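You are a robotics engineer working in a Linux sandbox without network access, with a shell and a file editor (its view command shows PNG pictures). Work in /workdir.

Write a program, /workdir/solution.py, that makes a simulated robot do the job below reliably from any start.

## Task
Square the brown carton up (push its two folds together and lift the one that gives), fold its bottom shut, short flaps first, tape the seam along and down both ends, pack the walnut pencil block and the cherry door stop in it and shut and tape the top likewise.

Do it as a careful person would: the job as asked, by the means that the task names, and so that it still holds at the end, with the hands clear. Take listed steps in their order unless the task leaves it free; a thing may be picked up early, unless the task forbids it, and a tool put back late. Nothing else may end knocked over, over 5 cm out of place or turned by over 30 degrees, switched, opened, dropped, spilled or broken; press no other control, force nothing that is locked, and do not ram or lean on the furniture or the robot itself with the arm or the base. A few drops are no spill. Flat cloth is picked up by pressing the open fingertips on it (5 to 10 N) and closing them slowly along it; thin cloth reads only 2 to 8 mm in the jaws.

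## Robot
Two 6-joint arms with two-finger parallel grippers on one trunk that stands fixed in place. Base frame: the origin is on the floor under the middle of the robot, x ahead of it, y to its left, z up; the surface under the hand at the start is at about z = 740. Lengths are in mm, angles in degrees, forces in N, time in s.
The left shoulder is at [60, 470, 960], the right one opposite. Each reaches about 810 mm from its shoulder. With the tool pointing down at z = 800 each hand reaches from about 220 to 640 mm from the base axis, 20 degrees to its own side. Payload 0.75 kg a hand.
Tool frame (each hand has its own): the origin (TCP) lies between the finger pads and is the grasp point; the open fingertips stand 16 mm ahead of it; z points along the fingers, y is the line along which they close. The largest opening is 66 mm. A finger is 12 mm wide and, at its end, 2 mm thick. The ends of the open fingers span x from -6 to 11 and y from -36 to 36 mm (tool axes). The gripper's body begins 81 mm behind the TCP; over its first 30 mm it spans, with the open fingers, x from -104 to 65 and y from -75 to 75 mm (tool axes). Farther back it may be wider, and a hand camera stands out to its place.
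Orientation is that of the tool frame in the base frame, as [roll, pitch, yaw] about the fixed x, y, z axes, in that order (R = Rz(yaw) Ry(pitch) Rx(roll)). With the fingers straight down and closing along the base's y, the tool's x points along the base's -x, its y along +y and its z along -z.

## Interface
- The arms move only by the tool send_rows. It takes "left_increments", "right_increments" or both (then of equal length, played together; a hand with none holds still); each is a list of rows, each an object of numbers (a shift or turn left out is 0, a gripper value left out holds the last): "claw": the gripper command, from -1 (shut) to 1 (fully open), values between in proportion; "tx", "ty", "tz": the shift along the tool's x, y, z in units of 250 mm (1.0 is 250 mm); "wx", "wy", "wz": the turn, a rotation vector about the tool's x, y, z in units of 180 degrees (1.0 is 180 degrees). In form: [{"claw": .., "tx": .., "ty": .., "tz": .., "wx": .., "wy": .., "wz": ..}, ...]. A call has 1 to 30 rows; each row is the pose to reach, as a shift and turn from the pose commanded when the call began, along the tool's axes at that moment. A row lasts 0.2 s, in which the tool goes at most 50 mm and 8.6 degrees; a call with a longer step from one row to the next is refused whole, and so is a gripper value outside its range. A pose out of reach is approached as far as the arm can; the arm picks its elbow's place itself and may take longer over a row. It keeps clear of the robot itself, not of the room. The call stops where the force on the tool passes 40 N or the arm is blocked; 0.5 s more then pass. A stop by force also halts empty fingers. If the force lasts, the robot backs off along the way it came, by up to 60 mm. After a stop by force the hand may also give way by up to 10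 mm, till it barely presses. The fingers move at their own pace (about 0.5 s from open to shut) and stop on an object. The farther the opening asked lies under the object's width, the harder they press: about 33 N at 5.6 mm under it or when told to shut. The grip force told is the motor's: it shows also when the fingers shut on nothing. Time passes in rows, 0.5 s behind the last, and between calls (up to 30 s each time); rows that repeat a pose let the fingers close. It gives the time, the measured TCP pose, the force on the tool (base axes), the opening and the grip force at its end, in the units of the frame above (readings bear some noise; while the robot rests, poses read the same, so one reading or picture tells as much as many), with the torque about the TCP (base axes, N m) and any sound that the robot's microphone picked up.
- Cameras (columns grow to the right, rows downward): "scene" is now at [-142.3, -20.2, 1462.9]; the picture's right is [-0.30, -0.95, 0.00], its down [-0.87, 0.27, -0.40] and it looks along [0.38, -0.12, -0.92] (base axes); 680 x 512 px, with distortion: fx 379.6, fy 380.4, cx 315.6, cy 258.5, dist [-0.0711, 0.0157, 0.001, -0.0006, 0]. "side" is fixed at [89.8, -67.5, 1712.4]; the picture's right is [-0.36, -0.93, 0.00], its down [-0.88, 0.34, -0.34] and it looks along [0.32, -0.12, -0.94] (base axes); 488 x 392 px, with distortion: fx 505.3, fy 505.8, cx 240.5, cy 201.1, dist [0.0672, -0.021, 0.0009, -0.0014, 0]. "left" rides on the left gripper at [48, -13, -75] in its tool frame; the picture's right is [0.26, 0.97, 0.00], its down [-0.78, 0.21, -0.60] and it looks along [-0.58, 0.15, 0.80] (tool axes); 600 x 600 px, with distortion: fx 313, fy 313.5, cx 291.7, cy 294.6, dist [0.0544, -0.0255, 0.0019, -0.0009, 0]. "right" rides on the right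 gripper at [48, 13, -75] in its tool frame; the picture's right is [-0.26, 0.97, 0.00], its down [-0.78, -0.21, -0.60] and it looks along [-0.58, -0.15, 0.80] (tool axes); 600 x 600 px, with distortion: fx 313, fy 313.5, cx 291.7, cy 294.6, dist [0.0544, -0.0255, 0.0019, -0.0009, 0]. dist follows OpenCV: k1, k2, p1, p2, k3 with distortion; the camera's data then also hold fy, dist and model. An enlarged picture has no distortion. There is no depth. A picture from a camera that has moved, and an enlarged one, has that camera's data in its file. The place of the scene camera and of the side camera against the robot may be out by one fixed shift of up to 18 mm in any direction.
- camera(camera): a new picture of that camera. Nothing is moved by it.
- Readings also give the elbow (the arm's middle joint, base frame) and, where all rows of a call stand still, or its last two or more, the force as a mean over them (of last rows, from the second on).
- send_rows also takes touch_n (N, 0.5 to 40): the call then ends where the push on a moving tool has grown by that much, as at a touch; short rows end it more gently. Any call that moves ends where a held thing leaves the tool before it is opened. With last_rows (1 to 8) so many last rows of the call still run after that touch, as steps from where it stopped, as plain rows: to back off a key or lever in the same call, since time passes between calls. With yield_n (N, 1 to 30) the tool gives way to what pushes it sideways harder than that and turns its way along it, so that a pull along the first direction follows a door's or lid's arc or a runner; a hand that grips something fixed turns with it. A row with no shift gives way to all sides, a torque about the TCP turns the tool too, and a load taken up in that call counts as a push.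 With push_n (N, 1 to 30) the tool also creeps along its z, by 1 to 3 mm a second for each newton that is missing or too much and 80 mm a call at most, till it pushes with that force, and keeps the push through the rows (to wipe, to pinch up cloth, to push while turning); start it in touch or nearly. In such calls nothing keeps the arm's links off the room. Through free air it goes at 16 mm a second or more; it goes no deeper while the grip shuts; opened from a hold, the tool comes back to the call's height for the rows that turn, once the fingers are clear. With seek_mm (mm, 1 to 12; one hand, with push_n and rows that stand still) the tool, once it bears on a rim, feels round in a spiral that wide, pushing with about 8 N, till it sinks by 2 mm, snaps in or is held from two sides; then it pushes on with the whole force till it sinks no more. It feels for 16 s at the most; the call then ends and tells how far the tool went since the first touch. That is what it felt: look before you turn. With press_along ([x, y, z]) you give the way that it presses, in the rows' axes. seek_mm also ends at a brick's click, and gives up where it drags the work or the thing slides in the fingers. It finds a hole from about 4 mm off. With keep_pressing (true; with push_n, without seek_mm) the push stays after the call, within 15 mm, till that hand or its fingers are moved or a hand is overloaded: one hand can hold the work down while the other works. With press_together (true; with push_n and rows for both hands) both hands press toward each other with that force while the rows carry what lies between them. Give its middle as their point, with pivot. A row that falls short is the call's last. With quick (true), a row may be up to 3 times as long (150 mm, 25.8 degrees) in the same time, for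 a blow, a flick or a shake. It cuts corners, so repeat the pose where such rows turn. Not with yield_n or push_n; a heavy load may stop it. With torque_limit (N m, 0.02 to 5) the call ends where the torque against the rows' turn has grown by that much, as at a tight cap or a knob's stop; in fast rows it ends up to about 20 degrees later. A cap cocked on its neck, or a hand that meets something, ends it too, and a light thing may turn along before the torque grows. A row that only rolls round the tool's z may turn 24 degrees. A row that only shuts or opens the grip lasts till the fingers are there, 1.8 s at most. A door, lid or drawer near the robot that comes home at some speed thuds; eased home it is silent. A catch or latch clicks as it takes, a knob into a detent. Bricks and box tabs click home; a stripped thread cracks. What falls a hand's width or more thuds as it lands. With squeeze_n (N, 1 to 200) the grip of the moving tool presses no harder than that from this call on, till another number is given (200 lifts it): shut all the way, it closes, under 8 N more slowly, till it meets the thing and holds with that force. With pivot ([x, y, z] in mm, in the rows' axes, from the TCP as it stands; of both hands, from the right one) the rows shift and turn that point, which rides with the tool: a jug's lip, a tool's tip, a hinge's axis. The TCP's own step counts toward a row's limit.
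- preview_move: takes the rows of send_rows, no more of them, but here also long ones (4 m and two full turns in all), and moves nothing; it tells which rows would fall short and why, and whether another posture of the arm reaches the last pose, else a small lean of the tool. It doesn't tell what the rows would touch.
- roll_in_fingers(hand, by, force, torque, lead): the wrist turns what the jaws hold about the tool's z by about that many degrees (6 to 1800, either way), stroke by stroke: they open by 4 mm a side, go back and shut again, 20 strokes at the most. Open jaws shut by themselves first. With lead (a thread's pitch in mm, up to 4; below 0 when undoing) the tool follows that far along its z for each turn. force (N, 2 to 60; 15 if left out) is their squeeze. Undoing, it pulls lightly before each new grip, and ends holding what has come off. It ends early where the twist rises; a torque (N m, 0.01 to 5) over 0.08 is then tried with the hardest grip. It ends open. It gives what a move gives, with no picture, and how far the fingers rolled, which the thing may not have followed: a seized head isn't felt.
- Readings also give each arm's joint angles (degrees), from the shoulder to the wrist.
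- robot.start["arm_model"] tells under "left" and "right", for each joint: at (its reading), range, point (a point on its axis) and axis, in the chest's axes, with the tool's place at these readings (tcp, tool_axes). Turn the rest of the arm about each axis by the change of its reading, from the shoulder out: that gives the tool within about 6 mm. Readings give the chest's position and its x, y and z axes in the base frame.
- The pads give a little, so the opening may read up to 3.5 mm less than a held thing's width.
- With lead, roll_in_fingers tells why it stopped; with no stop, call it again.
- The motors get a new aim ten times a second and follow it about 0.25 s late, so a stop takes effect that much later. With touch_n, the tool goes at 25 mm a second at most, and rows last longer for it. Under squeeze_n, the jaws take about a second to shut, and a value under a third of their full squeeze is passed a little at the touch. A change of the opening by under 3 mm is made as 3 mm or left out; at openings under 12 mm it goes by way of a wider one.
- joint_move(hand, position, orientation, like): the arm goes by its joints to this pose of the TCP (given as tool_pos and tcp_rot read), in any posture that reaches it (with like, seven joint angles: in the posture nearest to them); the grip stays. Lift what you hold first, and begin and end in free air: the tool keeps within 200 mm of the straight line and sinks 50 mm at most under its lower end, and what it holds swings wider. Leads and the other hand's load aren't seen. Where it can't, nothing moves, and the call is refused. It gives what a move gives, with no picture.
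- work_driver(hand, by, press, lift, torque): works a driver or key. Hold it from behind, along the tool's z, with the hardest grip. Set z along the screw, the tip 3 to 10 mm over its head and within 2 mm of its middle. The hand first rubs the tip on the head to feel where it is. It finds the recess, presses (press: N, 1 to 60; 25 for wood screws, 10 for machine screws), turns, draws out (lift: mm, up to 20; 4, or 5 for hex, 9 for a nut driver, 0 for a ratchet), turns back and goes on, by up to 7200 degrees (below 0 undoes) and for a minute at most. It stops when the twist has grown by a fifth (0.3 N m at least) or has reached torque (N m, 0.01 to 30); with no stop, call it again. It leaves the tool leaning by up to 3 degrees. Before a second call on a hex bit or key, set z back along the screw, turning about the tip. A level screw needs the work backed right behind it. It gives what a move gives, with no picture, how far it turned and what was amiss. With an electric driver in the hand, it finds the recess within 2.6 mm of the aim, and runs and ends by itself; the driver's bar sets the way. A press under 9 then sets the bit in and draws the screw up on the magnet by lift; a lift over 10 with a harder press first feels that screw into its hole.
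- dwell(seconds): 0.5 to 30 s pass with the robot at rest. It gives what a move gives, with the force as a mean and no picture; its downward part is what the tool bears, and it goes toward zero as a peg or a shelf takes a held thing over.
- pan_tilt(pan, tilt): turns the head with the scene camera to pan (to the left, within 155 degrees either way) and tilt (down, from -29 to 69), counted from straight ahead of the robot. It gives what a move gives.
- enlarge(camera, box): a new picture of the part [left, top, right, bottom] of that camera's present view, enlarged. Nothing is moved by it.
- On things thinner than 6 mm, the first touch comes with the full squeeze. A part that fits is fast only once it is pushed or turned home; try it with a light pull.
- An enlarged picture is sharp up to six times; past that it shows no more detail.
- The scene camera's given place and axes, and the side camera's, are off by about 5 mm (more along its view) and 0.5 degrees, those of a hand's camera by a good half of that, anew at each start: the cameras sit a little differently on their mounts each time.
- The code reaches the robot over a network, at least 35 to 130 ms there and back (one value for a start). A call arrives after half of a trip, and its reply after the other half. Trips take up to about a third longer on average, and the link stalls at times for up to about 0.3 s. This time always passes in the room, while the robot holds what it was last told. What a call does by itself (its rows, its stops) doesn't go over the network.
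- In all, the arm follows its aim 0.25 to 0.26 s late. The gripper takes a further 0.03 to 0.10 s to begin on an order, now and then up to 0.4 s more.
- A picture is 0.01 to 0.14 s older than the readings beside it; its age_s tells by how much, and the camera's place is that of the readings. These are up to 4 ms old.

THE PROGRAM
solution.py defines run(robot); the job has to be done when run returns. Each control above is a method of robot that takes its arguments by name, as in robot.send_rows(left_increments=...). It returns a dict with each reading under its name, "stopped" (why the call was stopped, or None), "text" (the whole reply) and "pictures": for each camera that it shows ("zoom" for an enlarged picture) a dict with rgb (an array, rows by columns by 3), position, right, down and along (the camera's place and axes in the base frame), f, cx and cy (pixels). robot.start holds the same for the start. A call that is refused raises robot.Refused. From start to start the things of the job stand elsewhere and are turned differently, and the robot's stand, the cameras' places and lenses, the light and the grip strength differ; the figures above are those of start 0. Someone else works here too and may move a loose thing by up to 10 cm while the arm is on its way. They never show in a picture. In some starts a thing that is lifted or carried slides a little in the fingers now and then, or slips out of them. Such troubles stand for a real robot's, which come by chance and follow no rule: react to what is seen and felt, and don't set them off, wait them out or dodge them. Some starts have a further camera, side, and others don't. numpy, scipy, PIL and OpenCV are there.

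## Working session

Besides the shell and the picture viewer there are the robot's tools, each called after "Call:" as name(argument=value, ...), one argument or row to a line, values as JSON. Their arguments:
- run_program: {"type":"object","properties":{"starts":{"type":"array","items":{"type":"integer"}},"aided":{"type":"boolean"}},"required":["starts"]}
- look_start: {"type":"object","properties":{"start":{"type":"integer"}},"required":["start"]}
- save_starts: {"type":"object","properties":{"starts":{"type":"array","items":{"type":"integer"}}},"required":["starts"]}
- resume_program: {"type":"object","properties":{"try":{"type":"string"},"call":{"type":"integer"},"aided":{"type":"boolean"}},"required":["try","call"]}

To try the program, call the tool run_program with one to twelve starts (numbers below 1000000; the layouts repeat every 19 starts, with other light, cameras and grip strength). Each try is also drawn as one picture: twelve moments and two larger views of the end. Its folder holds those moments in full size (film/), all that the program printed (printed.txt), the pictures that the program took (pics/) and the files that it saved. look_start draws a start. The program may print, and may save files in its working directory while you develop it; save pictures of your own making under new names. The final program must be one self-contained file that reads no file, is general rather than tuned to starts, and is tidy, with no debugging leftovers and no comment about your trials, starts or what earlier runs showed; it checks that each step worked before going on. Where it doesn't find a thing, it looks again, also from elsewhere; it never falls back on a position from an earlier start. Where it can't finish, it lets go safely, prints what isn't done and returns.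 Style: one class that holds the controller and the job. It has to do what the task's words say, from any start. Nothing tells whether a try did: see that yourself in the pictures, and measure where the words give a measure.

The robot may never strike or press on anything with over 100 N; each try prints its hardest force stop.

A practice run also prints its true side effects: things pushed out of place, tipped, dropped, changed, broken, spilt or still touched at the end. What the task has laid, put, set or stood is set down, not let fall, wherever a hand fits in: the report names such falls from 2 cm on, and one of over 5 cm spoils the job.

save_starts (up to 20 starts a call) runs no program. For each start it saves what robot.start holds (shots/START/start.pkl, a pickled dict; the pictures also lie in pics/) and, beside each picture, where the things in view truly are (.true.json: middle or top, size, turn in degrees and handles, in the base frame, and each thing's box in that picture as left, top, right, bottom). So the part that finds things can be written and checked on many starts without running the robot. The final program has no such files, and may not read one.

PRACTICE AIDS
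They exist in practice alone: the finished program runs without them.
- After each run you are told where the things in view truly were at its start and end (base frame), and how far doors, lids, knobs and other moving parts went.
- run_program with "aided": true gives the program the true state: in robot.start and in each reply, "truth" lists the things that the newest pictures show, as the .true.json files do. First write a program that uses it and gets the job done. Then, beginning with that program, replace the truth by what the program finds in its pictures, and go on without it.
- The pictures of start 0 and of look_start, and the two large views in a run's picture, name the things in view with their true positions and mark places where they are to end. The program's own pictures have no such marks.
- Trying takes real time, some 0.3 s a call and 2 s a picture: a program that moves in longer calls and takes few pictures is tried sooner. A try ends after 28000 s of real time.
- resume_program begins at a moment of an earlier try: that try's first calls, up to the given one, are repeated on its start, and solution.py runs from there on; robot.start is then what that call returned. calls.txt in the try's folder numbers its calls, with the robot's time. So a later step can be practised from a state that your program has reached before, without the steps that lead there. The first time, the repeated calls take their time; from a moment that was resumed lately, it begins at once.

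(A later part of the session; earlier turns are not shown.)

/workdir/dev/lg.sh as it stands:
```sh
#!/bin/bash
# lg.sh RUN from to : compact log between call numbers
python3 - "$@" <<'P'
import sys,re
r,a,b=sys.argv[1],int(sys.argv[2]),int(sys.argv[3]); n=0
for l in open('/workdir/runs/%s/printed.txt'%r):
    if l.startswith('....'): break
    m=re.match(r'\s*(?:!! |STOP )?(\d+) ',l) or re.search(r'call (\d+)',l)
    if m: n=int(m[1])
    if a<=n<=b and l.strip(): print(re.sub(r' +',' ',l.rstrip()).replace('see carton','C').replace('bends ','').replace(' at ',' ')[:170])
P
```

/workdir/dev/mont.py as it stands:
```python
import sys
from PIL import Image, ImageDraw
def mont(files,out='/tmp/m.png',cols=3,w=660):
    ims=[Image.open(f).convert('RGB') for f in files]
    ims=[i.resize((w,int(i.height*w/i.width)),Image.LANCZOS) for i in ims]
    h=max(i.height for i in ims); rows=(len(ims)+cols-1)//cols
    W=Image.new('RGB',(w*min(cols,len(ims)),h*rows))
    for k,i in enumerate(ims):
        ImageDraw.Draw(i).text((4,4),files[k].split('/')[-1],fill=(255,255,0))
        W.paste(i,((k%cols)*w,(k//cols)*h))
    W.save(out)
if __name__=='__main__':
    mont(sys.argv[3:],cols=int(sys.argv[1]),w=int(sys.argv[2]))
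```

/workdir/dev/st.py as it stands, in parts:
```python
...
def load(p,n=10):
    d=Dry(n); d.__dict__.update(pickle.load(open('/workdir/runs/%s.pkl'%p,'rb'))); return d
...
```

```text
truly, at the start (base frame, mm): brown carton middle [473.0, -161.0, 742.0], turned -96.0 degrees; walnut pencil block middle [560.0, 239.0, 759.0], turned 33.0 degrees; brown carton inside top [429.0, -156.0, 818.0], turned -96.0 degrees; cherry door stop middle [387.0, 183.0, 757.0], turned -175.0 degrees; brown carton front bottom flap middle [385.0, -152.0, 742.0], turned to 0.0 degrees (shut 90.0, open 0.0); brown carton left bottom flap middle [392.0, -122.0, 748.0], turned to 0.0 degrees (shut 90.0, open 0.0); brown carton back bottom flap middle [369.0, -301.0, 751.0], turned to 0.0 degrees (shut 90.0, open 0.0); brown carton left wall middle [477.0, -131.0, 748.0], turned to 2.0 degrees (shut 90.0, open 0.0); brown carton back wall middle [458.0, -310.0, 751.0], turned to 178.0 degrees (shut 90.0, open 0.0); brown carton left top flap middle [561.0, -140.0, 748.0], turned to 0.0 degrees (shut 90.0, open 0.0); brown carton front top flap middle [562.0, -171.0, 742.0], turned to 0.0 degrees (shut 90.0, open 0.0); brown carton back top flap middle [546.0, -320.0, 751.0], turned to 0.0 degrees (shut 90.0, open 0.0); red tape gun middle [446.0, -501.0, 769.0], turned -15.0 degrees; carton leaflet middle [760.0, -169.0, 873.0], turned -87.0 degrees
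truly, at the end (base frame, mm): brown carton middle [493.0, -151.0, 792.0], turned -94.0 degrees; walnut pencil block middle [409.0, -127.0, 765.0], turned -11.0 degrees; brown carton inside top [417.0, -146.0, 748.0], turned -94.0 degrees; cherry door stop middle [404.0, -170.0, 763.0], turned -5.0 degrees; red tape gun middle [456.0, -489.0, 769.0], turned -9.0 degrees; brown carton right wall middle [409.0, -254.0, 792.0], turned to 88.9 degrees (shut 90.0, open 0.0); blue buffing cloth middle [651.0, 405.0, 758.0], its own corners [[542.0, 376.0, 741.0], [650.0, 402.0, 741.0], [771.0, 472.0, 741.0], [674.0, 341.0, 741.0]], 26% lying open; brown carton right top flap middle [411.0, -216.0, 839.0], turned to 90.0 degrees (shut 90.0, open 0.0); brown carton left wall middle [423.0, -41.0, 792.0], turned to 88.9 degrees (shut 90.0, open 0.0)
truly, parts that move: brown carton front bottom flap turns from 90 (shut) to 0 (open) degrees: 0 at the start, -4.3 to 90.3 on the way, 90 at the end; brown carton left bottom flap turns from 90 (shut) to 0 (open) degrees: 0 at the start, 0 to 137.4 on the way, 89.7 at the end; brown carton back bottom flap turns from 90 (shut) to 0 (open) degrees: 0 at the start, -14.1 to 90.4 on the way, 90 at the end; brown carton left wall turns from 90 (shut) to 0 (open) degrees: 2 at the start, 2 to 135 on the way, 88.9 at the end; brown carton back wall turns from 90 (shut) to 0 (open) degrees: 178 at the start, 45 to 178 on the way, 91.1 at the end; brown carton left top flap turns from 90 (shut) to 0 (open) degrees: 0 at the start, -0.4 to 131.5 on the way, 90 at the end; brown carton front top flap turns from 90 (shut) to 0 (open) degrees: 0 at the start, -3.1 to 90.3 on the way, 90.3 at the end; brown carton back top flap turns from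 90 (shut) to 0 (open) degrees: 0 at the start, -12.7 to 90.3 on the way, 90.3 at the end
in tool [-5,18,100] [1,-85,1] pivot 95
== 16_3 tape_half call 845 t 1877 cpu 124
  846 see carton 0.72 at [415,-147,793] yaw -93 bends [89,90,90,91,90,90,90,90,90] true [89,90,90,90,?,90,90,90,90] err [-1,1,1] [-1,1,1]
  851 held 0.71 at [413,-137,1038] yaw 85 err [-1,3,-2] -1 tilt 89/90 in tool [-3,19,103] [0,-86,1] pivot 94
    858 heard: rip, rip, rip
    864 heard: rip
    865 heard: rip, snap, rip
  872 see carton 0.62 at [415,-146,793] yaw -94 bends [89,90,90,91,90,90,90,90,90] true [89,90,90,?,?,90,90,90,90] err [-1,1,1] [-2,1,1]
== 17_0 return_gun call 873 t 1929 cpu 126
  875 held 0.61 at [407,-467,838] yaw 88 err [1,0,-1] 0 tilt 90/90 in tool [-7,6,105] [6,-86,-4] pivot 94
    876 heard: snap
  887 see tape gun 0.64 at [456,-490,768] yaw -9 err [0,-1,-1] 0 tilt 0/0
== 18_0 check_tape call 887 t 1965 cpu 130
  888 see carton 0.63 at [415,-147,793] yaw -93 bends [89,90,90,91,90,90,90,90,90] true [89,?,?,?,?,?,?,?,90] err [-1,1,1] [-1,1,1]



..................................................................................................................................................................................................................................................................................................................................................................................................................................................................................................................................................................................................................................................................................................................................................................................................................................................................................................................................................................................................................................................................................................................................................................................................................................................................................................................................................................................................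..........................................................................................................................................................

== end at (99, 0) call 889 t 1965

start 113: the program ran to its end; ended at 2298 s after 1120 calls; force stops 0; side effects: none; picture: runs/084_start113/film.png
truly, at the start (base frame, mm): brown carton middle [405.0, -165.0, 742.0], turned -94.0 degrees; walnut pencil block middle [480.0, 151.0, 759.0], turned -35.0 degrees; brown carton inside top [360.0, -162.0, 818.0], turned -94.0 degrees; cherry door stop middle [310.0, 54.0, 757.0], turned 175.0 degrees; brown carton left wall middle [407.0, -135.0, 748.0], turned to 2.0 degrees (shut 90.0, open 0.0); brown carton left bottom flap middle [322.0, -129.0, 748.0], turned to 0.0 degrees (shut 90.0, open 0.0); brown carton front bottom flap middle [316.0, -159.0, 742.0], turned to 0.0 degrees (shut 90.0, open 0.0); brown carton back wall middle [395.0, -314.0, 751.0], turned to 178.0 degrees (shut 90.0, open 0.0); brown carton back bottom flap middle [306.0, -308.0, 751.0], turned to 0.0 degrees (shut 90.0, open 0.0); brown carton left top flap middle [492.0, -140.0, 748.0], turned to 0.0 degrees (shut 90.0, open 0.0); brown carton front top flap middle [494.0, -171.0, 742.0], turned to 0.0 degrees (shut 90.0, open 0.0); brown carton back top flap middle [484.0, -320.0, 751.0], turned to 0.0 degrees (shut 90.0, open 0.0); carton leaflet middle [695.0, -230.0, 873.0], turned -90.0 degrees
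truly, at the end (base frame, mm): brown carton middle [502.0, -158.0, 792.0], turned -95.0 degrees; walnut pencil block middle [417.0, -98.0, 769.0], turned -175.0 degrees; brown carton inside top [425.0, -152.0, 748.0], turned -95.0 degrees; cherry door stop middle [417.0, -175.0, 763.0], turned -11.0 degrees; red tape gun middle [403.0, -583.0, 769.0], turned 0.0 degrees; blue buffing cloth middle [601.0, 305.0, 758.0], its own corners [[492.0, 276.0, 741.0], [600.0, 302.0, 741.0], [721.0, 372.0, 741.0], [624.0, 241.0, 741.0]], 26% lying open; brown carton right wall middle [416.0, -260.0, 792.0], turned to 88.5 degrees (shut 90.0, open 0.0); brown carton right top flap middle [418.0, -222.0, 839.0], turned to 90.0 degrees (shut 90.0, open 0.0)
truly, parts that move: brown carton left wall turns from 90 (shut) to 0 (open) degrees: 2 at the start, 2 to 135 on the way, 88.5 at the end; brown carton left bottom flap turns from 90 (shut) to 0 (open) degrees: 0 at the start, 0 to 137 on the way, 89.7 at the end; brown carton front bottom flap turns from 90 (shut) to 0 (open) degrees: 0 at the start, -1.6 to 90.3 on the way, 90 at the end; brown carton back wall turns from 90 (shut) to 0 (open) degrees: 178 at the start, 45 to 178 on the way, 91.5 at the end; brown carton back bottom flap turns from 90 (shut) to 0 (open) degrees: 0 at the start, -13.1 to 90.4 on the way, 90 at the end; brown carton left top flap turns from 90 (shut) to 0 (open) degrees: 0 at the start, 0 to 128 on the way, 90 at the end; brown carton front top flap turns from 90 (shut) to 0 (open) degrees: 0 at the start, 0 to 90.3 on the way, 90.3 at the end; brown carton back top flap turns from 90 (shut) to 0 (open) degrees: 0 at the start, -13.8 to 90.3 on the way, 90.3 at the end
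at [494,-629,1047] yaw -54 err [22,-25,90] 0 tilt 177/118 in tool [-85,-18,0] [-3,0,-180] pivot 1
  1105 held 0.65 at [474,-606,956] yaw -55 err [-1,6,1] 0 tilt 116/117 in tool [15,-18,104] [140,0,113] pivot 102
  1107 held 0.57 at [478,-614,947] yaw -54 err [3,-2,-8] 1 tilt 116/117 in tool [14,-20,116] [141,0,112] pivot 102
  1118 see tape gun 0.75 at [399,-578,768] yaw 0 err [-4,5,-1] 0 tilt 0/0
== 18_0 check_tape call 1118 t 2297 cpu 188
  1119 see carton 0.60 at [419,-149,793] yaw -94 bends [88,90,90,91,90,90,90,90,90] true [?,?,?,?,?,?,?,?,90] err [-6,4,1]



............................................................................................................................................................................................................................................................................................................................................................................................................................................................................................................................................................................................................................................................................................................................................................................................................................................................................................................................................................................................................................................................................................................................................................................................................................................................................................................................................................................................................................................................................................................................................................
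!! 454 9_0 the carton does not turn face_untaped_end:1664 swivel:1340 [88,90,90,90,90,1,1,0,0]
!! 924 15_0 the tape gun has slipped out of the hand return_gun:1603 put_away:1826 put_gun_back:1594 [88,?,?,90,?,?,?,90,?]
!! 1087 17_0 a move was stopped: stopped in row 4 (right hand): the held thing left the tool; the comma return_gun:1603 put_away:1826 put_gun_back:1597 [?,?,?,?,90,?,?,?,90]
== end at (99, 0) call 1120 t 2297

start 114: the program ran to its end; ended at 924 s after 444 calls; force stops 0; side effects: none; picture: runs/084_start114/film.png
truly, at the start (base frame, mm): brown carton middle [345.0, -280.0, 742.0], turned -90.0 degrees; walnut pencil block middle [436.0, 89.0, 759.0], turned 95.0 degrees; brown carton inside top [300.0, -280.0, 818.0], turned -90.0 degrees; cherry door stop middle [293.0, 77.0, 757.0], turned -125.0 degrees; brown carton back wall middle [345.0, -430.0, 751.0], turned to 178.0 degrees (shut 90.0, open 0.0); brown carton back top flap middle [434.0, -430.0, 751.0], turned to 0.0 degrees (shut 90.0, open 0.0); brown carton left wall middle [345.0, -250.0, 748.0], turned to 2.0 degrees (shut 90.0, open 0.0); brown carton back bottom flap middle [256.0, -430.0, 751.0], turned to 0.0 degrees (shut 90.0, open 0.0); brown carton left top flap middle [430.0, -250.0, 748.0], turned to 0.0 degrees (shut 90.0, open 0.0); brown carton left bottom flap middle [260.0, -250.0, 748.0], turned to 0.0 degrees (shut 90.0, open 0.0); red tape gun middle [365.0, -630.0, 769.0], turned 0.0 degrees; brown carton front top flap middle [434.0, -280.0, 742.0], turned to 0.0 degrees (shut 90.0, open 0.0); brown carton front bottom flap middle [256.0, -280.0, 742.0], turned to 0.0 degrees (shut 90.0, open 0.0); carton leaflet middle [645.0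, -280.0, 873.0], turned -90.0 degrees; blue buffing cloth middle [551.0, 255.0, 758.0], its own corners [[442.0, 226.0, 741.0], [550.0, 252.0, 741.0], [671.0, 322.0, 741.0], [574.0, 191.0, 741.0]], 26% lying open
truly, at the end (base frame, mm): brown carton middle [304.0, -153.0, 866.0], turned -91.0 degrees; walnut pencil block middle [436.0, 89.0, 759.0], turned 95.0 degrees; brown carton inside top [381.0, -154.0, 911.0], turned -91.0 degrees; cherry door stop middle [293.0, 77.0, 757.0], turned -125.0 degrees; red tape gun middle [394.0, -493.0, 789.0], turned 45.0 degrees; blue buffing cloth middle [551.0, 255.0, 758.0], its own corners [[442.0, 226.0, 741.0], [550.0, 252.0, 741.0], [671.0, 322.0, 741.0], [574.0, 191.0, 741.0]], 26% lying open; brown carton right wall middle [379.0, -263.0, 866.0], turned to 88.6 degrees (shut 90.0, open 0.0); brown carton right bottom flap middle [380.0, -224.0, 913.0], turned to 90.0 degrees (shut 90.0, open 0.0); brown carton right top flap middle [379.0, -263.0, 782.0], turned to -0.0 degrees (shut 90.0, open 0.0); brown carton left wall middle [383.0, -49.0, 866.0], turned to 88.6 degrees (shut 90.0, open 0.0); brown carton left bottom flap middle [381.0, -87.0, 913.0], turned to 90.0 degrees (shut 90.0, open 0.0)
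truly, parts that move: brown carton back wall turns from 90 (shut) to 0 (open) degrees: 178 at the start, 45 to 178 on the way, 91.4 at the end; brown carton back top flap turns from 90 (shut) to 0 (open) degrees: 0 at the start, -0.2 to 6.4 on the way, 1.7 at the end; brown carton left wall turns from 90 (shut) to 0 (open) degrees: 2 at the start, 2 to 135 on the way, 88.6 at the end; brown carton back bottom flap turns from 90 (shut) to 0 (open) degrees: 0 at the start, -13.4 to 90.3 on the way, 90.3 at the end; brown carton left top flap turns from 90 (shut) to 0 (open) degrees: 0 at the start, 0 to 0 on the way, 0 at the end; brown carton left bottom flap turns from 90 (shut) to 0 (open) degrees: 0 at the start, -0.2 to 137 on the way, 90 at the end; brown carton front top flap turns from 90 (shut) to 0 (open) degrees: 0 at the start, 0 to 2.7 on the way, 1.7 at the end; brown carton front bottom flap turns from 90 (shut) to 0 (open) degrees: 0 at the start, -2.8 to 90.3 on the way, 90.3 at the end
err [17,-15,-22] -20 tilt 0/90
  431 see tape gun 0.50 FAIL at [411,-508,767] yaw 24 err [17,-15,-22] -20 tilt 0/90
  432 search tape gun 0.60 at [416,-506,768] yaw 24 err [22,-13,-21] -20 tilt 0/90
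  433 see tape gun 0.49 FAIL at [412,-508,768] yaw 24 err [18,-15,-21] -20 tilt 0/90
  435 see tape gun 0.49 FAIL at [412,-509,767] yaw 23 err [18,-16,-22] -21 tilt 0/90
  436 search tape gun 0.60 at [416,-506,768] yaw 24
  437 see tape gun 0.50 FAIL at [411,-508,767] yaw 24
!! 439 7_3 the tape gun is not to be seen take_gun:1570 find:1031 [89,90,90,90,90,2,2,0,0]



............................................................................................................................................................................................................................................................................................................................................................................................................................................................................................................................................................................................................................................................................................................................................................................................................................................................................................................................................................................................................................................................................................................................................................................................................................................................................................................................................................................................................................................................................................................................................................
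!! 350 7_4 the tape gun has slipped out of the hand tape_half:1650 relax:794 move:1958 [89,90,90,90,90,2,5,0,?]
!! 373 7_3 the tape gun is no longer where it was take_gun:1574 pick:1553 still_there:1043 [89,90,90,90,90,2,2,0,0]
!! 406 7_4 the long flaps are not shut tape_half:1625 [89,90,90,90,90,2,2,0,0]
!! 439 7_3 the tape gun is not to be seen take_gun:1570 find:1031 [89,90,90,90,90,2,2,0,0]
== end at (7, 0) call 444 t 924

start 115: the program ran to its end; ended at 1491 s after 706 calls; force stops 0; side effects: none; picture: runs/084_start115/film.png
truly, at the start (base frame, mm): brown carton middle [377.0, -370.0, 742.0], turned -54.0 degrees; walnut pencil block middle [551.0, 74.0, 759.0], turned 132.0 degrees; brown carton inside top [341.0, -397.0, 819.0], turned -54.0 degrees; cherry door stop middle [350.0, 52.0, 757.0], turned 126.0 degrees; brown carton left bottom flap middle [291.0, -396.0, 749.0], turned to 0.0 degrees (shut 90.0, open 0.0); brown carton front bottom flap middle [305.0, -422.0, 742.0], turned to 0.0 degrees (shut 90.0, open 0.0); brown carton back bottom flap middle [393.0, -544.0, 751.0], turned to 0.2 degrees (shut 90.0, open 0.0); brown carton left wall middle [360.0, -346.0, 749.0], turned to 2.0 degrees (shut 90.0, open 0.0); brown carton back wall middle [465.0, -492.0, 751.0], turned to 178.0 degrees (shut 90.0, open 0.0); brown carton left top flap middle [428.0, -296.0, 749.0], turned to 0.0 degrees (shut 90.0, open 0.0); brown carton front top flap middle [449.0, -318.0, 742.0], turned to 0.0 degrees (shut 90.0, open 0.0); brown carton back top flap middle [537.0, -440.0, 751.0], turned to 0.0 degrees (shut 90.0, open 0.0); red tape gun middle [491.0, -648.0, 769.0], turned -12.0 degrees; blue buffing cloth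 middle [651.0, 255.0, 758.0], its own corners [[542.0, 226.0, 741.0], [650.0, 252.0, 741.0], [771.0, 322.0, 741.0], [674.0, 191.0, 741.0]], 26% lying open
truly, at the end (base frame, mm): brown carton middle [322.0, -168.0, 792.0], turned 90.0 degrees; walnut pencil block middle [413.0, -187.0, 765.0], turned -3.0 degrees; brown carton inside top [398.0, -169.0, 748.0], turned 90.0 degrees; cherry door stop middle [403.0, -141.0, 764.0], turned 178.0 degrees; red tape gun middle [502.0, -638.0, 769.0], turned -12.0 degrees; brown carton left top flap middle [398.0, -273.0, 877.0], turned to 0.2 degrees (shut 90.0, open 0.0); brown carton left wall middle [398.0, -273.0, 792.0], turned to 88.0 degrees (shut 90.0, open 0.0); brown carton right top flap middle [399.0, -59.0, 877.0], turned to -0.0 degrees (shut 90.0, open 0.0); blue buffing cloth middle [651.0, 255.0, 758.0], its own corners [[542.0, 226.0, 741.0], [650.0, 252.0, 741.0], [771.0, 322.0, 741.0], [674.0, 191.0, 741.0]], 26% lying open; brown carton front top flap middle [322.0, -168.0, 881.0], turned to 0.8 degrees (shut 90.0, open 0.0)
truly, parts that move: brown carton left bottom flap turns from 90 (shut) to 0 (open) degrees: 0 at the start, -0.7 to 137.1 on the way, 89.9 at the end; brown carton front bottom flap turns from 90 (shut) to 0 (open) degrees: 0 at the start, -2.2 to 90.3 on the way, 90.2 at the end; brown carton back bottom flap turns from 90 (shut) to 0 (open) degrees: 0.2 at the start, -14.4 to 90.3 on the way, 90.2 at the end; brown carton left wall turns from 90 (shut) to 0 (open) degrees: 2 at the start, 2 to 134.7 on the way, 88 at the end; brown carton back wall turns from 90 (shut) to 0 (open) degrees: 178 at the start, 45.3 to 178 on the way, 92 at the end; brown carton left top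 flap turns from 90 (shut) to 0 (open) degrees: 0 at the start, 0 to 0.4 on the way, 0.2 at the end; brown carton front top flap turns from 90 (shut) to 0 (open) degrees: 0 at the start, -0.1 to 2.4 on the way, 0.8 at the end; brown carton back top flap turns from 90 (shut) to 0 (open) degrees: 0 at the start, -13.6 to 7.1 on the way, -0.8 at the end
417,-189,760] yaw -2 err [4,-2,-5] 0 tilt 0/6
  692 see pencil block 0.52 FAIL at [417,-188,760] yaw -2 err [4,-1,-5] 0 tilt 0/6
  693 search pencil block FAIL
  693 search pencil block FAIL
  694 see pencil block 0.52 FAIL at [417,-188,760] yaw -2 err [4,-1,-5] 0 tilt 0/6
  697 see pencil block 0.52 FAIL at [417,-188,760] yaw -2 err [4,-1,-5] 0 tilt 0/6
  698 search pencil block FAIL
  698 search pencil block FAIL
  699 see pencil block 0.51 FAIL at [417,-188,760] yaw -2 err [4,-1,-5] 0 tilt 0/6
!! 702 12_0 the pencil block is not to be seen pack:1793 find:1031 [?,?,?,?,?,?,?,?,?]



...............................................................................................................................................................................................................................................................................................................................................................................................................................................................................................................................................................................................................................................................................................................................................................................................................................................................................................................................................................................................................................................................................................................................................................................................................................................................................................................................................................................................................................................................................................................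.............................................
!! 545 12_0 the door stop is no longer where it was pack:1796 hand_over:1708 pick:1553 [88,90,90,90,90,1,-1,0,0]
!! 648 12_0 the pencil block is not in the carton pack:1804 [88,90,90,90,90,1,-1,0,0]
!! 675 12_0 the pencil block is not to be seen pack:1793 find:1031 [?,?,?,?,?,?,?,?,?]
!! 702 12_0 the pencil block is not to be seen pack:1793 find:1031 [?,?,?,?,?,?,?,?,?]
== end at (12, 0) call 706 t 1491

start 116: the program ran to its end; ended at 942 s after 453 calls; force stops 0; side effects: none; picture: runs/084_start116/film.png
truly, at the start (base frame, mm): brown carton middle [369.0, -103.0, 742.0], turned -67.0 degrees; walnut pencil block middle [475.0, 256.0, 759.0], turned 136.0 degrees; brown carton inside top [328.0, -121.0, 818.0], turned -67.0 degrees; cherry door stop middle [298.0, 239.0, 757.0], turned 174.0 degrees; brown carton left wall middle [357.0, -75.0, 748.0], turned to 2.0 degrees (shut 90.0, open 0.0); brown carton back wall middle [428.0, -240.0, 751.0], turned to 178.0 degrees (shut 90.0, open 0.0); brown carton front top flap middle [450.0, -67.0, 742.0], turned to 0.0 degrees (shut 90.0, open 0.0); brown carton front bottom flap middle [287.0, -138.0, 742.0], turned to 0.0 degrees (shut 90.0, open 0.0); brown carton left top flap middle [435.0, -41.0, 748.0], turned to 0.0 degrees (shut 90.0, open 0.0); brown carton left bottom flap middle [279.0, -109.0, 748.0], turned to 0.0 degrees (shut 90.0, open 0.0); brown carton back top flap middle [510.0, -205.0, 751.0], turned to 0.0 degrees (shut 90.0, open 0.0); brown carton back bottom flap middle [347.0, -276.0, 751.0], turned to 0.0 degrees (shut 90.0, open 0.0); red tape gun middle [395.0, -408.0, 769.0], turned -20.0 degrees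; carton leaflet middle [709.0, -60.0, 873.0], turned -81.0 degrees; blue buffing cloth middle [601.0, 455.0, 758.0], its own corners [[492.0, 426.0, 741.0], [600.0, 452.0, 741.0], [721.0, 522.0, 741.0], [624.0, 391.0, 741.0]], 26% lying open
truly, at the end (base frame, mm): brown carton middle [319.0, -141.0, 866.0], turned -93.0 degrees; walnut pencil block middle [475.0, 256.0, 759.0], turned 136.0 degrees; brown carton inside top [396.0, -145.0, 911.0], turned -93.0 degrees; cherry door stop middle [298.0, 239.0, 757.0], turned 174.0 degrees; brown carton right wall middle [390.0, -252.0, 866.0], turned to 89.6 degrees (shut 90.0, open 0.0); brown carton right bottom flap middle [392.0, -214.0, 913.0], turned to 90.0 degrees (shut 90.0, open 0.0); blue buffing cloth middle [601.0, 455.0, 758.0], its own corners [[492.0, 426.0, 741.0], [600.0, 452.0, 741.0], [721.0, 522.0, 741.0], [624.0, 391.0, 741.0]], 26% lying open; brown carton left wall middle [403.0, -39.0, 866.0], turned to 89.6 degrees (shut 90.0, open 0.0); brown carton right top flap middle [390.0, -252.0, 782.0], turned to -0.0 degrees (shut 90.0, open 0.0); brown carton left bottom flap middle [400.0, -77.0, 913.0], turned to 90.0 degrees (shut 90.0, open 0.0)
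truly, parts that move: brown carton left wall turns from 90 (shut) to 0 (open) degrees: 2 at the start, 2 to 135 on the way, 89.6 at the end; brown carton back wall turns from 90 (shut) to 0 (open) degrees: 178 at the start, 45 to 178 on the way, 90.4 at the end; brown carton front top flap turns from 90 (shut) to 0 (open) degrees: 0 at the start, 0 to 2.6 on the way, 1.2 at the end; brown carton front bottom flap turns from 90 (shut) to 0 (open) degrees: 0 at the start, -2.6 to 90.3 on the way, 90.3 at the end; brown carton left top flap turns from 90 (shut) to 0 (open) degrees: 0 at the start, 0 to 0 on the way, 0 at the end; brown carton left bottom flap turns from 90 (shut) to 0 (open) degrees: 0 at the start, 0 to 136.8 on the way, 90 at the end; brown carton back top flap turns from 90 (shut) to 0 (open) degrees: 0 at the start, -0.3 to 4.7 on the way, 1.9 at the end; brown carton back bottom flap turns from 90 (shut) to 0 (open) degrees: 0 at the start, -13.3 to 90.3 on the way, 90.3 at the end
 cpu 65
  436 see tape gun 0.00 FAIL at [380,-463,768] yaw 1
  437 search tape gun FAIL
  437 search tape gun FAIL
  438 see tape gun 0.00 FAIL at [380,-463,768] yaw 1
  440 see tape gun 0.00 FAIL at [380,-463,768] yaw 1
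  441 search tape gun FAIL
  441 search tape gun FAIL
  442 see tape gun 0.00 FAIL at [380,-463,768] yaw 1
  444 see tape gun 0.00 FAIL at [380,-463,768] yaw 1
  445 search tape gun FAIL
  445 search tape gun FAIL
  446 see tape gun 0.00 FAIL at [380,-463,768] yaw 1
!! 448 7_3 the tape gun is not to be seen take_gun:1570 find:1031 [90,90,90,90,90,1,2,0,0]



............................................................................................................................................................................................................................................................................................................................................................................................................................................................................................................................................................................................................................................................................................................................................................................................................................................................................................................................................................................................................................................................................................................................................................................................................................................................................................................................................................................................................................................................................................................................................................
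!! 358 7_4 the tape gun has slipped out of the hand tape_half:1650 relax:794 move:1958 [90,90,90,90,90,1,4,0,?]
!! 387 7_3 the tape gun is not to be seen take_gun:1570 find:1031 [90,90,90,90,90,1,2,0,0]
!! 418 7_3 the tape gun is not to be seen take_gun:1570 find:1031 [90,90,90,90,90,1,2,0,0]
!! 448 7_3 the tape gun is not to be seen take_gun:1570 find:1031 [90,90,90,90,90,1,2,0,0]
== end at (7, 0) call 453 t 942

start 117: the program ran to its end; ended at 1637 s after 841 calls; force stops 0; side effects: none; picture: runs/084_start117/film.png
truly, at the start (base frame, mm): brown carton middle [434.0, -149.0, 742.0], turned -112.0 degrees; walnut pencil block middle [444.0, 143.0, 759.0], turned -122.0 degrees; brown carton inside top [393.0, -133.0, 818.0], turned -112.0 degrees; cherry door stop middle [318.0, 141.0, 757.0], turned -94.0 degrees; brown carton front bottom flap middle [352.0, -117.0, 742.0], turned to 0.0 degrees (shut 90.0, open 0.0); brown carton left bottom flap middle [366.0, -90.0, 748.0], turned to 0.0 degrees (shut 90.0, open 0.0); brown carton left wall middle [445.0, -121.0, 748.0], turned to 2.0 degrees (shut 90.0, open 0.0); brown carton back bottom flap middle [296.0, -256.0, 751.0], turned to 0.0 degrees (shut 90.0, open 0.0); brown carton back wall middle [379.0, -289.0, 751.0], turned to 178.0 degrees (shut 90.0, open 0.0); brown carton left top flap middle [524.0, -153.0, 748.0], turned to 0.0 degrees (shut 90.0, open 0.0); brown carton front top flap middle [517.0, -182.0, 742.0], turned to 0.0 degrees (shut 90.0, open 0.0); brown carton back top flap middle [461.0, -321.0, 751.0], turned to 0.0 degrees (shut 90.0, open 0.0); carton leaflet middle [702.0, -127.0, 873.0], turned -106.0 degrees; blue buffing cloth middle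 [601.0, 355.0, 758.0], its own corners [[492.0, 326.0, 741.0], [600.0, 352.0, 741.0], [721.0, 422.0, 741.0], [624.0, 291.0, 741.0]], 26% lying open
truly, at the end (base frame, mm): brown carton middle [441.0, -145.0, 866.0], turned 94.0 degrees; walnut pencil block middle [444.0, 143.0, 759.0], turned -122.0 degrees; brown carton inside top [365.0, -151.0, 911.0], turned 94.0 degrees; cherry door stop middle [318.0, 141.0, 757.0], turned -94.0 degrees; red tape gun middle [399.0, -576.0, 789.0], turned -35.0 degrees
truly, parts that move: brown carton front bottom flap turns from 90 (shut) to 0 (open) degrees: 0 at the start, -1.7 to 90.3 on the way, 90.3 at the end; brown carton left bottom flap turns from 90 (shut) to 0 (open) degrees: 0 at the start, 0 to 137.2 on the way, 90 at the end; brown carton left wall turns from 90 (shut) to 0 (open) degrees: 2 at the start, 2 to 134.8 on the way, 88.9 at the end; brown carton back bottom flap turns from 90 (shut) to 0 (open) degrees: 0 at the start, -14 to 90.4 on the way, 90.3 at the end; brown carton back wall turns from 90 (shut) to 0 (open) degrees: 178 at the start, 45.2 to 178 on the way, 91.1 at the end; brown carton left top flap turns from 90 (shut) to 0 (open) degrees: 0 at the start, 0 to 1.5 on the way, 1.4 at the end; brown carton front top flap turns from 90 (shut) to 0 (open) degrees: 0 at the start, -0.8 to 3 on the way, 0.6 at the end; brown carton back top flap turns from 90 (shut) to 0 (open) degrees: 0 at the start, -0.2 to 7.8 on the way, 0.6 at the end
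 0/90
!! 841 10_0 the tape gun is not to be seen return_gun:1604 find:1031 [?,?,?,?,?,?,?,?,?]



............................................................................................................................................................................................................................................................................................................................................................................................................................................................................................................................................................................................................................................................................................................................................................................................................................................................................................................................................................................................................................................................................................................................................................................................................................................................................................................................................................................................................................................................................................................................................................
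!! 305 7_3 the tape gun has slipped out of the hand take_gun:1576 nudge:770 move:1958 [89,87,87,90,90,2,6,0,0]
!! 477 9_2 the tape gun has slipped out of the hand take_gun:1576 nudge:770 move:1958 [89,90,90,90,90,0,1,0,0]
!! 578 9_3 the tape gun has slipped out of the hand tape_half:1646 move:1958 move:767 [89,90,90,90,90,1,1,1,0]
!! 666 9_2 a move is out of reach take_gun:1582 move:1958 move:766 [89,90,90,90,90,1,1,2,0]
!! 782 10_0 a move was stopped: stopped in row 6 (right hand): the held thing left the tool; the comma return_gun:1603 put_away:1826 put_gun_back:1597 [89,90,?,90,90,?,?,1,0]
!! 801 10_0 the tape gun is not to be seen return_gun:1604 find:1031 [?,?,?,?,?,?,?,?,?]
!! 821 10_0 the tape gun is not to be seen return_gun:1604 find:1031 [?,?,?,?,?,?,?,?,?]
!! 841 10_0 the tape gun is not to be seen return_gun:1604 find:1031 [?,?,?,?,?,?,?,?,?]
== end at (10, 0) call 841 t 1637

start 127: the program ran to its end; ended at 2137 s after 995 calls; force stops 0; side effects: none; picture: runs/084_start127/film.png
truly, at the start (base frame, mm): brown carton middle [426.0, -46.0, 742.0], turned -87.0 degrees; walnut pencil block middle [554.0, 272.0, 759.0], turned 1.0 degrees; brown carton inside top [381.0, -48.0, 818.0], turned -87.0 degrees; cherry door stop middle [388.0, 235.0, 757.0], turned -28.0 degrees; brown carton left bottom flap middle [339.0, -20.0, 748.0], turned to 0.0 degrees (shut 90.0, open 0.0); brown carton front bottom flap middle [337.0, -51.0, 742.0], turned to 0.0 degrees (shut 90.0, open 0.0); brown carton back bottom flap middle [345.0, -200.0, 751.0], turned to 0.0 degrees (shut 90.0, open 0.0); brown carton left wall middle [424.0, -16.0, 748.0], turned to 2.0 degrees (shut 90.0, open 0.0); brown carton back wall middle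 [434.0, -196.0, 751.0], turned to 178.0 degrees (shut 90.0, open 0.0); brown carton right bottom flap middle [351.0, -230.0, 744.0], turned to -0.0 degrees (shut 90.0, open 0.0); brown carton left top flap middle [509.0, -11.0, 748.0], turned to 0.0 degrees (shut 90.0, open 0.0); brown carton front top flap middle [514.0, -41.0, 742.0], turned to 0.0 degrees (shut 90.0, open 0.0); brown carton back top flap middle [522.0, -191.0, 751.0], turned to 0.0 degrees (shut 90.0, open 0.0); red tape gun middle [457.0, -419.0, 769.0], turned -5.0 degrees; carton leaflet middle [750.0, -56.0, 873.0], turned -98.0 degrees
truly, at the end (base frame, mm): brown carton middle [488.0, -148.0, 792.0], turned -90.0 degrees; walnut pencil block middle [398.0, -132.0, 765.0], turned -3.0 degrees; brown carton inside top [411.0, -148.0, 748.0], turned -90.0 degrees; cherry door stop middle [407.0, -176.0, 764.0], turned -1.0 degrees; red tape gun middle [457.0, -411.0, 769.0], turned -1.0 degrees; brown carton right wall middle [412.0, -256.0, 792.0], turned to 88.8 degrees (shut 90.0, open 0.0); brown carton right top flap middle [411.0, -218.0, 839.0], turned to 90.0 degrees (shut 90.0, open 0.0); brown carton left wall middle [411.0, -43.0, 792.0], turned to 88.8 degrees (shut 90.0, open 0.0)
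truly, parts that move: brown carton left bottom flap turns from 90 (shut) to 0 (open) degrees: 0 at the start, 0 to 137 on the way, 89.7 at the end; brown carton front bottom flap turns from 90 (shut) to 0 (open) degrees: 0 at the start, -2.1 to 90.3 on the way, 90 at the end; brown carton back bottom flap turns from 90 (shut) to 0 (open) degrees: 0 at the start, -14.1 to 90.3 on the way, 90 at the end; brown carton left wall turns from 90 (shut) to 0 (open) degrees: 2 at the start, 2 to 135 on the way, 88.8 at the end; brown carton back wall turns from 90 (shut) to 0 (open) degrees: 178 at the start, 45 to 178 on the way, 91.2 at the end; brown carton right bottom flap turns from 90 (shut) to 0 (open) degrees: -0 at the start, -0 to 137 on the way, 89.7 at the end; brown carton left top flap turns from 90 (shut) to 0 (open) degrees: 0 at the start, 0 to 132.9 on the way, 90 at the end; brown carton front top flap turns from 90 (shut) to 0 (open) degrees: 0 at the start, -0.7 to 90.3 on the way, 90.3 at the end
  964 heard: rip, rip, rip
    970 heard: rip
    971 heard: rip, snap, rip
  978 see carton 0.62 at [408,-145,793] yaw -89 bends [88,90,90,91,90,90,90,90,90] true [89,90,90,?,90,90,90,90,90] err [-3,5,1] [-4,5,1]
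== 17_0 return_gun call 979 t 2095 cpu 150
  981 held 0.53 at [419,-464,845] yaw 92 err [-2,4,0] 2 tilt 90/88 in tool [-3,8,108] [5,-87,-1] pivot 92
    982 heard: snap
  993 see tape gun 0.66 at [455,-406,768] yaw 0 err [-2,5,-1] 0 tilt 0/0
== 18_0 check_tape call 993 t 2137 cpu 158
  994 see carton 0.64 at [408,-144,793] yaw -89 bends [88,90,90,91,90,90,90,90,90] true [89,?,?,?,?,?,?,?,90] err [-4,5,1] [-4,5,1]



............................................................................................................................................................................................................................................................................................................................................................................................................................................................................................................................................................................................................................................................................................................................................................................................................................................................................................................................................................................................................................................................................................................................................................................................................................................................................................................................................................................................................................................................................................................................................................
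!! 358 8_0 the tape gun has slipped out of the hand return_gun:1603 put_away:1826 put_gun_back:1593 [89,90,90,90,90,?,?,?,0]
!! 525 10_0 the tape gun has slipped out of the hand return_gun:1603 put_away:1826 put_gun_back:1593 [89,90,90,90,90,1,1,0,?]
!! 570 11_0 the carton does not come up roll_over:1381 [89,90,90,90,90,1,1,0,0]
== end at (99, 0) call 995 t 2137

start 124: the program ran to its end; ended at 461 s after 207 calls; force stops 0; side effects: none; picture: runs/084_start124/film.png
truly, at the start (base frame, mm): brown carton middle [396.0, -148.0, 742.0], turned -96.0 degrees; walnut pencil block middle [483.0, 112.0, 759.0], turned 60.0 degrees; brown carton inside top [351.0, -143.0, 818.0], turned -96.0 degrees; cherry door stop middle [347.0, 109.0, 757.0], turned 14.0 degrees; brown carton left wall middle [399.0, -118.0, 748.0], turned to 2.0 degrees (shut 90.0, open 0.0); brown carton front bottom flap middle [307.0, -139.0, 742.0], turned to 0.0 degrees (shut 90.0, open 0.0); brown carton back wall middle [381.0, -297.0, 751.0], turned to 178.0 degrees (shut 90.0, open 0.0); brown carton left bottom flap middle [314.0, -109.0, 748.0], turned to 0.0 degrees (shut 90.0, open 0.0); brown carton back bottom flap middle [293.0, -288.0, 751.0], turned to 0.0 degrees (shut 90.0, open 0.0); brown carton front top flap middle [484.0, -156.0, 742.0], turned to 0.0 degrees (shut 90.0, open 0.0); brown carton left top flap middle [483.0, -126.0, 748.0], turned to 0.0 degrees (shut 90.0, open 0.0); brown carton back top flap middle [469.0, -306.0, 751.0], turned to 0.0 degrees (shut 90.0, open 0.0); red tape gun middle [428.0, -499.0, 769.0], turned -1.0 degrees; carton leaflet middle [714.0, -190.0, 873.0], turned -99.0 degrees
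truly, at the end (base frame, mm): brown carton middle [373.0, -138.0, 742.0], turned -86.0 degrees; walnut pencil block middle [483.0, 112.0, 759.0], turned 60.0 degrees; brown carton inside top [329.0, -141.0, 818.0], turned -86.0 degrees; cherry door stop middle [347.0, 109.0, 757.0], turned 14.0 degrees; red tape gun middle [428.0, -499.0, 769.0], turned -1.0 degrees; brown carton right bottom flap middle [300.0, -323.0, 745.0], turned to 0.2 degrees (shut 90.0, open 0.0); brown carton right wall middle [384.0, -318.0, 744.0], turned to 2.0 degrees (shut 90.0, open 0.0); blue buffing cloth middle [601.0, 355.0, 758.0], its own corners [[492.0, 326.0, 741.0], [600.0, 352.0, 741.0], [721.0, 422.0, 741.0], [624.0, 291.0, 741.0]], 26% lying open; brown carton back bottom flap middle [294.0, -293.0, 751.0], turned to 0.0 degrees (shut 90.0, open 0.0); brown carton back wall middle [383.0, -288.0, 751.0], turned to 178.0 degrees (shut 90.0, open 0.0); brown carton right top flap middle [469.0, -312.0, 745.0], turned to 0.3 degrees (shut 90.0, open 0.0); brown carton back top flap middle [471.0, -282.0, 751.0], turned to 0.0 degrees (shut 90.0, open 0.0)
truly, parts that move: brown carton left wall turns from 90 (shut) to 0 (open) degrees: 2 at the start, 2 to 65.1 on the way, 2 at the end; brown carton front bottom flap turns from 90 (shut) to 0 (open) degrees: 0 at the start, 0 to 0.1 on the way, 0.1 at the end; brown carton back wall turns from 90 (shut) to 0 (open) degrees: 178 at the start, 114.9 to 178 on the way, 178 at the end; brown carton left bottom flap turns from 90 (shut) to 0 (open) degrees: 0 at the start, 0 to 0.2 on the way, 0.2 at the end; brown carton back bottom flap turns from 90 (shut) to 0 (open) degrees: 0 at the start, 0 to 0 on the way, 0 at the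 end; brown carton front top flap turns from 90 (shut) to 0 (open) degrees: 0 at the start, 0 to 0.1 on the way, 0.1 at the end; brown carton left top flap turns from 90 (shut) to 0 (open) degrees: 0 at the start, 0 to 0.2 on the way, 0.2 at the end; brown carton back top flap turns from 90 (shut) to 0 (open) degrees: 0 at the start, 0 to 0 on the way, 0 at the end
 [386,-214,747] yaw -86 bends [2,-1,1,0,0,0,-1,0,0] true [?,?,0,?,0,?,0,?,?] err [7,-1,1] [8,-1,1]
!! 197 4_0 the folds are out of reach pop_open:1177 [?,?,0,?,0,?,0,?,?]
== 4_0 pop_open call 199 t 456 cpu 31
  200 see carton 0.76 at [386,-214,747] yaw -86 bends [2,-1,1,0,0,0,-1,0,0] true [?,?,0,?,0,?,0,?,?] err [7,-1,1] [8,-1,1]
!! 201 4_0 the folds are out of reach pop_open:1177 [?,?,0,?,0,?,0,?,?]
== 4_0 pop_open call 203 t 458 cpu 32
  204 see carton 0.77 at [386,-214,747] yaw -86 bends [2,-1,1,0,0,0,0,0,0] true [?,?,0,?,0,?,0,?,?] err [7,-1,1] [8,-1,1]
!! 205 4_0 the folds are out of reach pop_open:1177 [?,?,0,?,0,?,0,?,?]



.................................................................................................................................................................................................................................................................................................................................................................................................................................................................................................................................................................................................................................................................................................................................................................................................................................................................................................................................................................................................................................................................................................................................................................................................................................................................................................................................................................................................................................................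...........................................................................................................
!! 187 4_1 the carton is no longer where it was square:1262 lean_over:1237 still_there:1043 [2,0,0,0,0,0,0,0,?]
!! 197 4_0 the folds are out of reach pop_open:1177 [?,?,0,?,0,?,0,?,?]
!! 201 4_0 the folds are out of reach pop_open:1177 [?,?,0,?,0,?,0,?,?]
!! 205 4_0 the folds are out of reach pop_open:1177 [?,?,0,?,0,?,0,?,?]
== end at (4, 0) call 207 t 461
```

```bash
cd /workdir; cat > /tmp/a.py <<'E'
import pickle,glob,re,os
for r in sorted(glob.glob('/workdir/runs/08[034]_*')):
    f=glob.glob(r+'/s_7_4*.pkl')
    if not f: continue
    d=pickle.load(open(sorted(f)[0],'rb')); R=d['reading']; L=open(r+'/printed.txt').read().split('.....')[0]
    st=re.findall(r'STOP (\d+) stopped in row (\d+) \(right hand\): the held',L)
    print(r[-12:],'grip',R['right_finger_force'],'w',R['right_gripper_width'],'takes',L.count('take_gun call'),[s for s in st if int(s[0])>260])
E
python3 /tmp/a.py; dev/lg.sh 084_start114 318 352 | cut -c1-150; dev/lg.sh 084_start116 340 362| cut -c1-150
```

```text
080_start100 grip 24.6 w 21.8 takes 4 []
080_start101 grip 32.9 w 21.8 takes 3 []
083_start102 grip 32.4 w 21.8 takes 2 []
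083_start103 grip 31.0 w 21.6 takes 2 [('361', '26')]
083_start104 grip 24.7 w 21.8 takes 2 [('382', '30'), ('389', '1')]
083_start106 grip 33.1 w 21.7 takes 1 []
083_start108 grip 30.2 w 21.8 takes 2 [('359', '8')]
083_start109 grip 33.0 w 21.8 takes 2 []
084_start110 grip 31.5 w 21.6 takes 2 []
084_start112 grip 22.4 w 21.9 takes 4 []
084_start113 grip 28.1 w 21.9 takes 4 [('923', '6'), ('1086', '4')]
084_start114 grip 23.8 w 21.9 takes 4 [('349', '9'), ('412', '23')]
084_start115 grip 33.4 w 21.8 takes 2 []
084_start116 grip 27.1 w 22.0 takes 4 [('357', '9')]
084_start117 grip 20.8 w 22.1 takes 6 [('304', '13'), ('476', '7'), ('577', '13'), ('781', '6')]
084_start127 grip 33.1 w 22.0 takes 4 [('357', '8'), ('524', '15')]
 321 see tape gun 0.63 [370,-631,768] yaw 0 err [5,-1,-1] 0 tilt 0/0
 327 held 0.82 [338,-635,959] yaw -1 err [7,1,1] -1 tilt 73/74 in tool [-37,18,87] [0,-108,-1] pivot 72
 329 held 0.65 [338,-633,957] yaw 0 err [7,2,1] 0 tilt 77/77 in tool [-8,18,97] [1,-86,1] pivot 94
== 7_4 tape_half call 329 t 707 cpu 41
 330 C 0.77 [387,-154,866] yaw -90 [88,90,87,90,84,2,1,1,-1] true [89,90,90,90,90,1,6,0,0] err [2,2,0] [2,3,0]
 335 held 0.70 [386,-147,1115] yaw 86 err [4,4,0] 1 tilt 89/89 in tool [-7,18,97] [0,-86,1] pivot 94
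 338 heard: rip
 339 heard: rip, rip, rip
 345 heard: rip
 347 heard: rip
 349 heard: snap
STOP 349 stopped in row 9 (right hand): the held thing left the tool; the commanded pose is now the measured one
!! 350 7_4 the tape gun has slipped out of the hand tape_half:1650 relax:794 move:1958 [89,90,90,90,90,2,5,0,?]
 340 held 0.70 [395,-138,1107] yaw 87 err [5,-3,-4] 0 tilt 90/90 in tool [-6,17,106] [0,-88,0] pivot 92
 346 heard: rip
 347 heard: rip, rip, rip
 353 heard: rip
 355 heard: rip
 357 heard: snap
STOP 357 stopped in row 9 (right hand): the held thing left the tool; the commanded pose is now the measured one
!! 358 7_4 the tape gun has slipped out of the hand tape_half:1650 relax:794 move:1958 [90,90,90,90,90,1,4,0,?]
```

```bash
cd /workdir; for s in 112 127 113; do echo "== $s"; grep -E "heard|STOP|held .* in tool \[-?[0-9]+,-?[0-9],|tape_half call|return_gun call" runs/084_start$s/printed.txt | sed -e 's/heard: //' -e 's/ at .*in tool/ T/' -e 's/ t [0-9]* cpu.*//' | cut -c1-60 | tr -s ' ' | tr '\n' '|'; echo; done; python3 dev/mont.py 2 620 runs/084_start112/v0875s.jpg runs/084_start112/v0875r.jpg runs/084_start112/v0872s.jpg runs/084_start112/v0888s.jpg
```

```text
== 112
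STOP 188 stopped in row 10 (right hand): the held thing left|== 7_4 tape_half call 318| 329 rip| 331 rip, rip, rip| 335 rip| 339 rip| 342 snap|== 8_0 return_gun call 348| 350 held 0.61 T [-12,7,103] [6,-91,-4] pivot 89|== 9_3 tape_half call 429| 438 rip| 440 rip, rip, rip| 444 rip| 446 rip| 451 snap|== 10_0 return_gun call 457| 459 held 0.62 T [-6,7,102] [6,-86,-3] pivot 94|== 14_4 tape_half call 731| 740 rip| 742 rip, rip, rip| 748 rip| 749 rip, snap, rip| 750 rip|== 15_0 return_gun call 757| 760 snap|== 16_3 tape_half call 845| 858 rip, rip, rip| 864 rip| 865 rip, snap, rip|== 17_0 return_gun call 873| 875 held 0.61 T [-7,6,105] [6,-86,-4] pivot 94| 876 snap|
== 127
STOP 181 stopped in row 7 (right hand): the held thing left |== 7_4 tape_half call 324| 336 rip| 337 rip, rip, rip| 343 rip| 344 rip| 347 snap|== 8_0 return_gun call 353| 355 held 0.51 T [3,8,109] [4,-84,-2] pivot 95| 357 thud|STOP 357 stopped in row 8 (right hand): the held thing left |== 8_0 return_gun call 361|== 9_3 tape_half call 488| 502 rip| 503 rip, rip, rip| 509 rip| 511 rip| 514 snap|== 10_0 return_gun call 520| 522 held 0.46 T [-3,9,106] [5,-87,-1] pivot 92| 524 thud|STOP 524 stopped in row 15 (right hand): the held thing left|== 10_0 return_gun call 528|== 14_4 tape_half call 843| 854 rip| 855 rip, rip, rip| 859 rip| 862 rip, snap, rip|== 15_0 return_gun call 870| 872 held 0.57 T [-7,8,107] [5,-90,-2] pivot 89| 873 snap|== 16_3 tape_half call 954| 962 rip| 964 rip, rip, rip| 970 rip| 971 rip, snap, rip|== 17_0 return_gun call 979| 981 held 0.53 T [-3,8,108] [5,-87,-1] pivot 92| 982 snap|
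== 113
STOP 151 stopped in row 7 (right hand): the held thing left |== 7_4 tape_half call 299| 310 rip| 311 rip| 312 rip, rip, rip| 318 rip| 320 rip| 323 snap|== 8_0 return_gun call 329| 331 held 0.58 T [-6,6,106] [6,-90,-4] pivot 90|== 9_3 tape_half call 584| 596 rip| 598 rip, rip, rip| 604 rip| 606 rip| 609 snap|== 10_0 return_gun call 614| 616 held 0.56 T [-6,6,106] [5,-88,-4] pivot 91|== 14_4 tape_half call 888| 899 rip| 900 rip, rip, rip| 901 rip| 909 snap|== 15_0 return_gun call 915|STOP 923 stopped in row 6 (right hand): the held thing left |== 15_0 return_gun call 927|== 16_3 tape_half call 1048| 1061 rip| 1063 rip, rip, rip| 1064 rip| 1072 snap|== 17_0 return_gun call 1078| 1080 held 0.56 T [-4,6,105] [7,-87,-3] pivot 92|STOP 1086 stopped in row 4 (right hand): the held thing left|== 17_0 return_gun call 1090|
```

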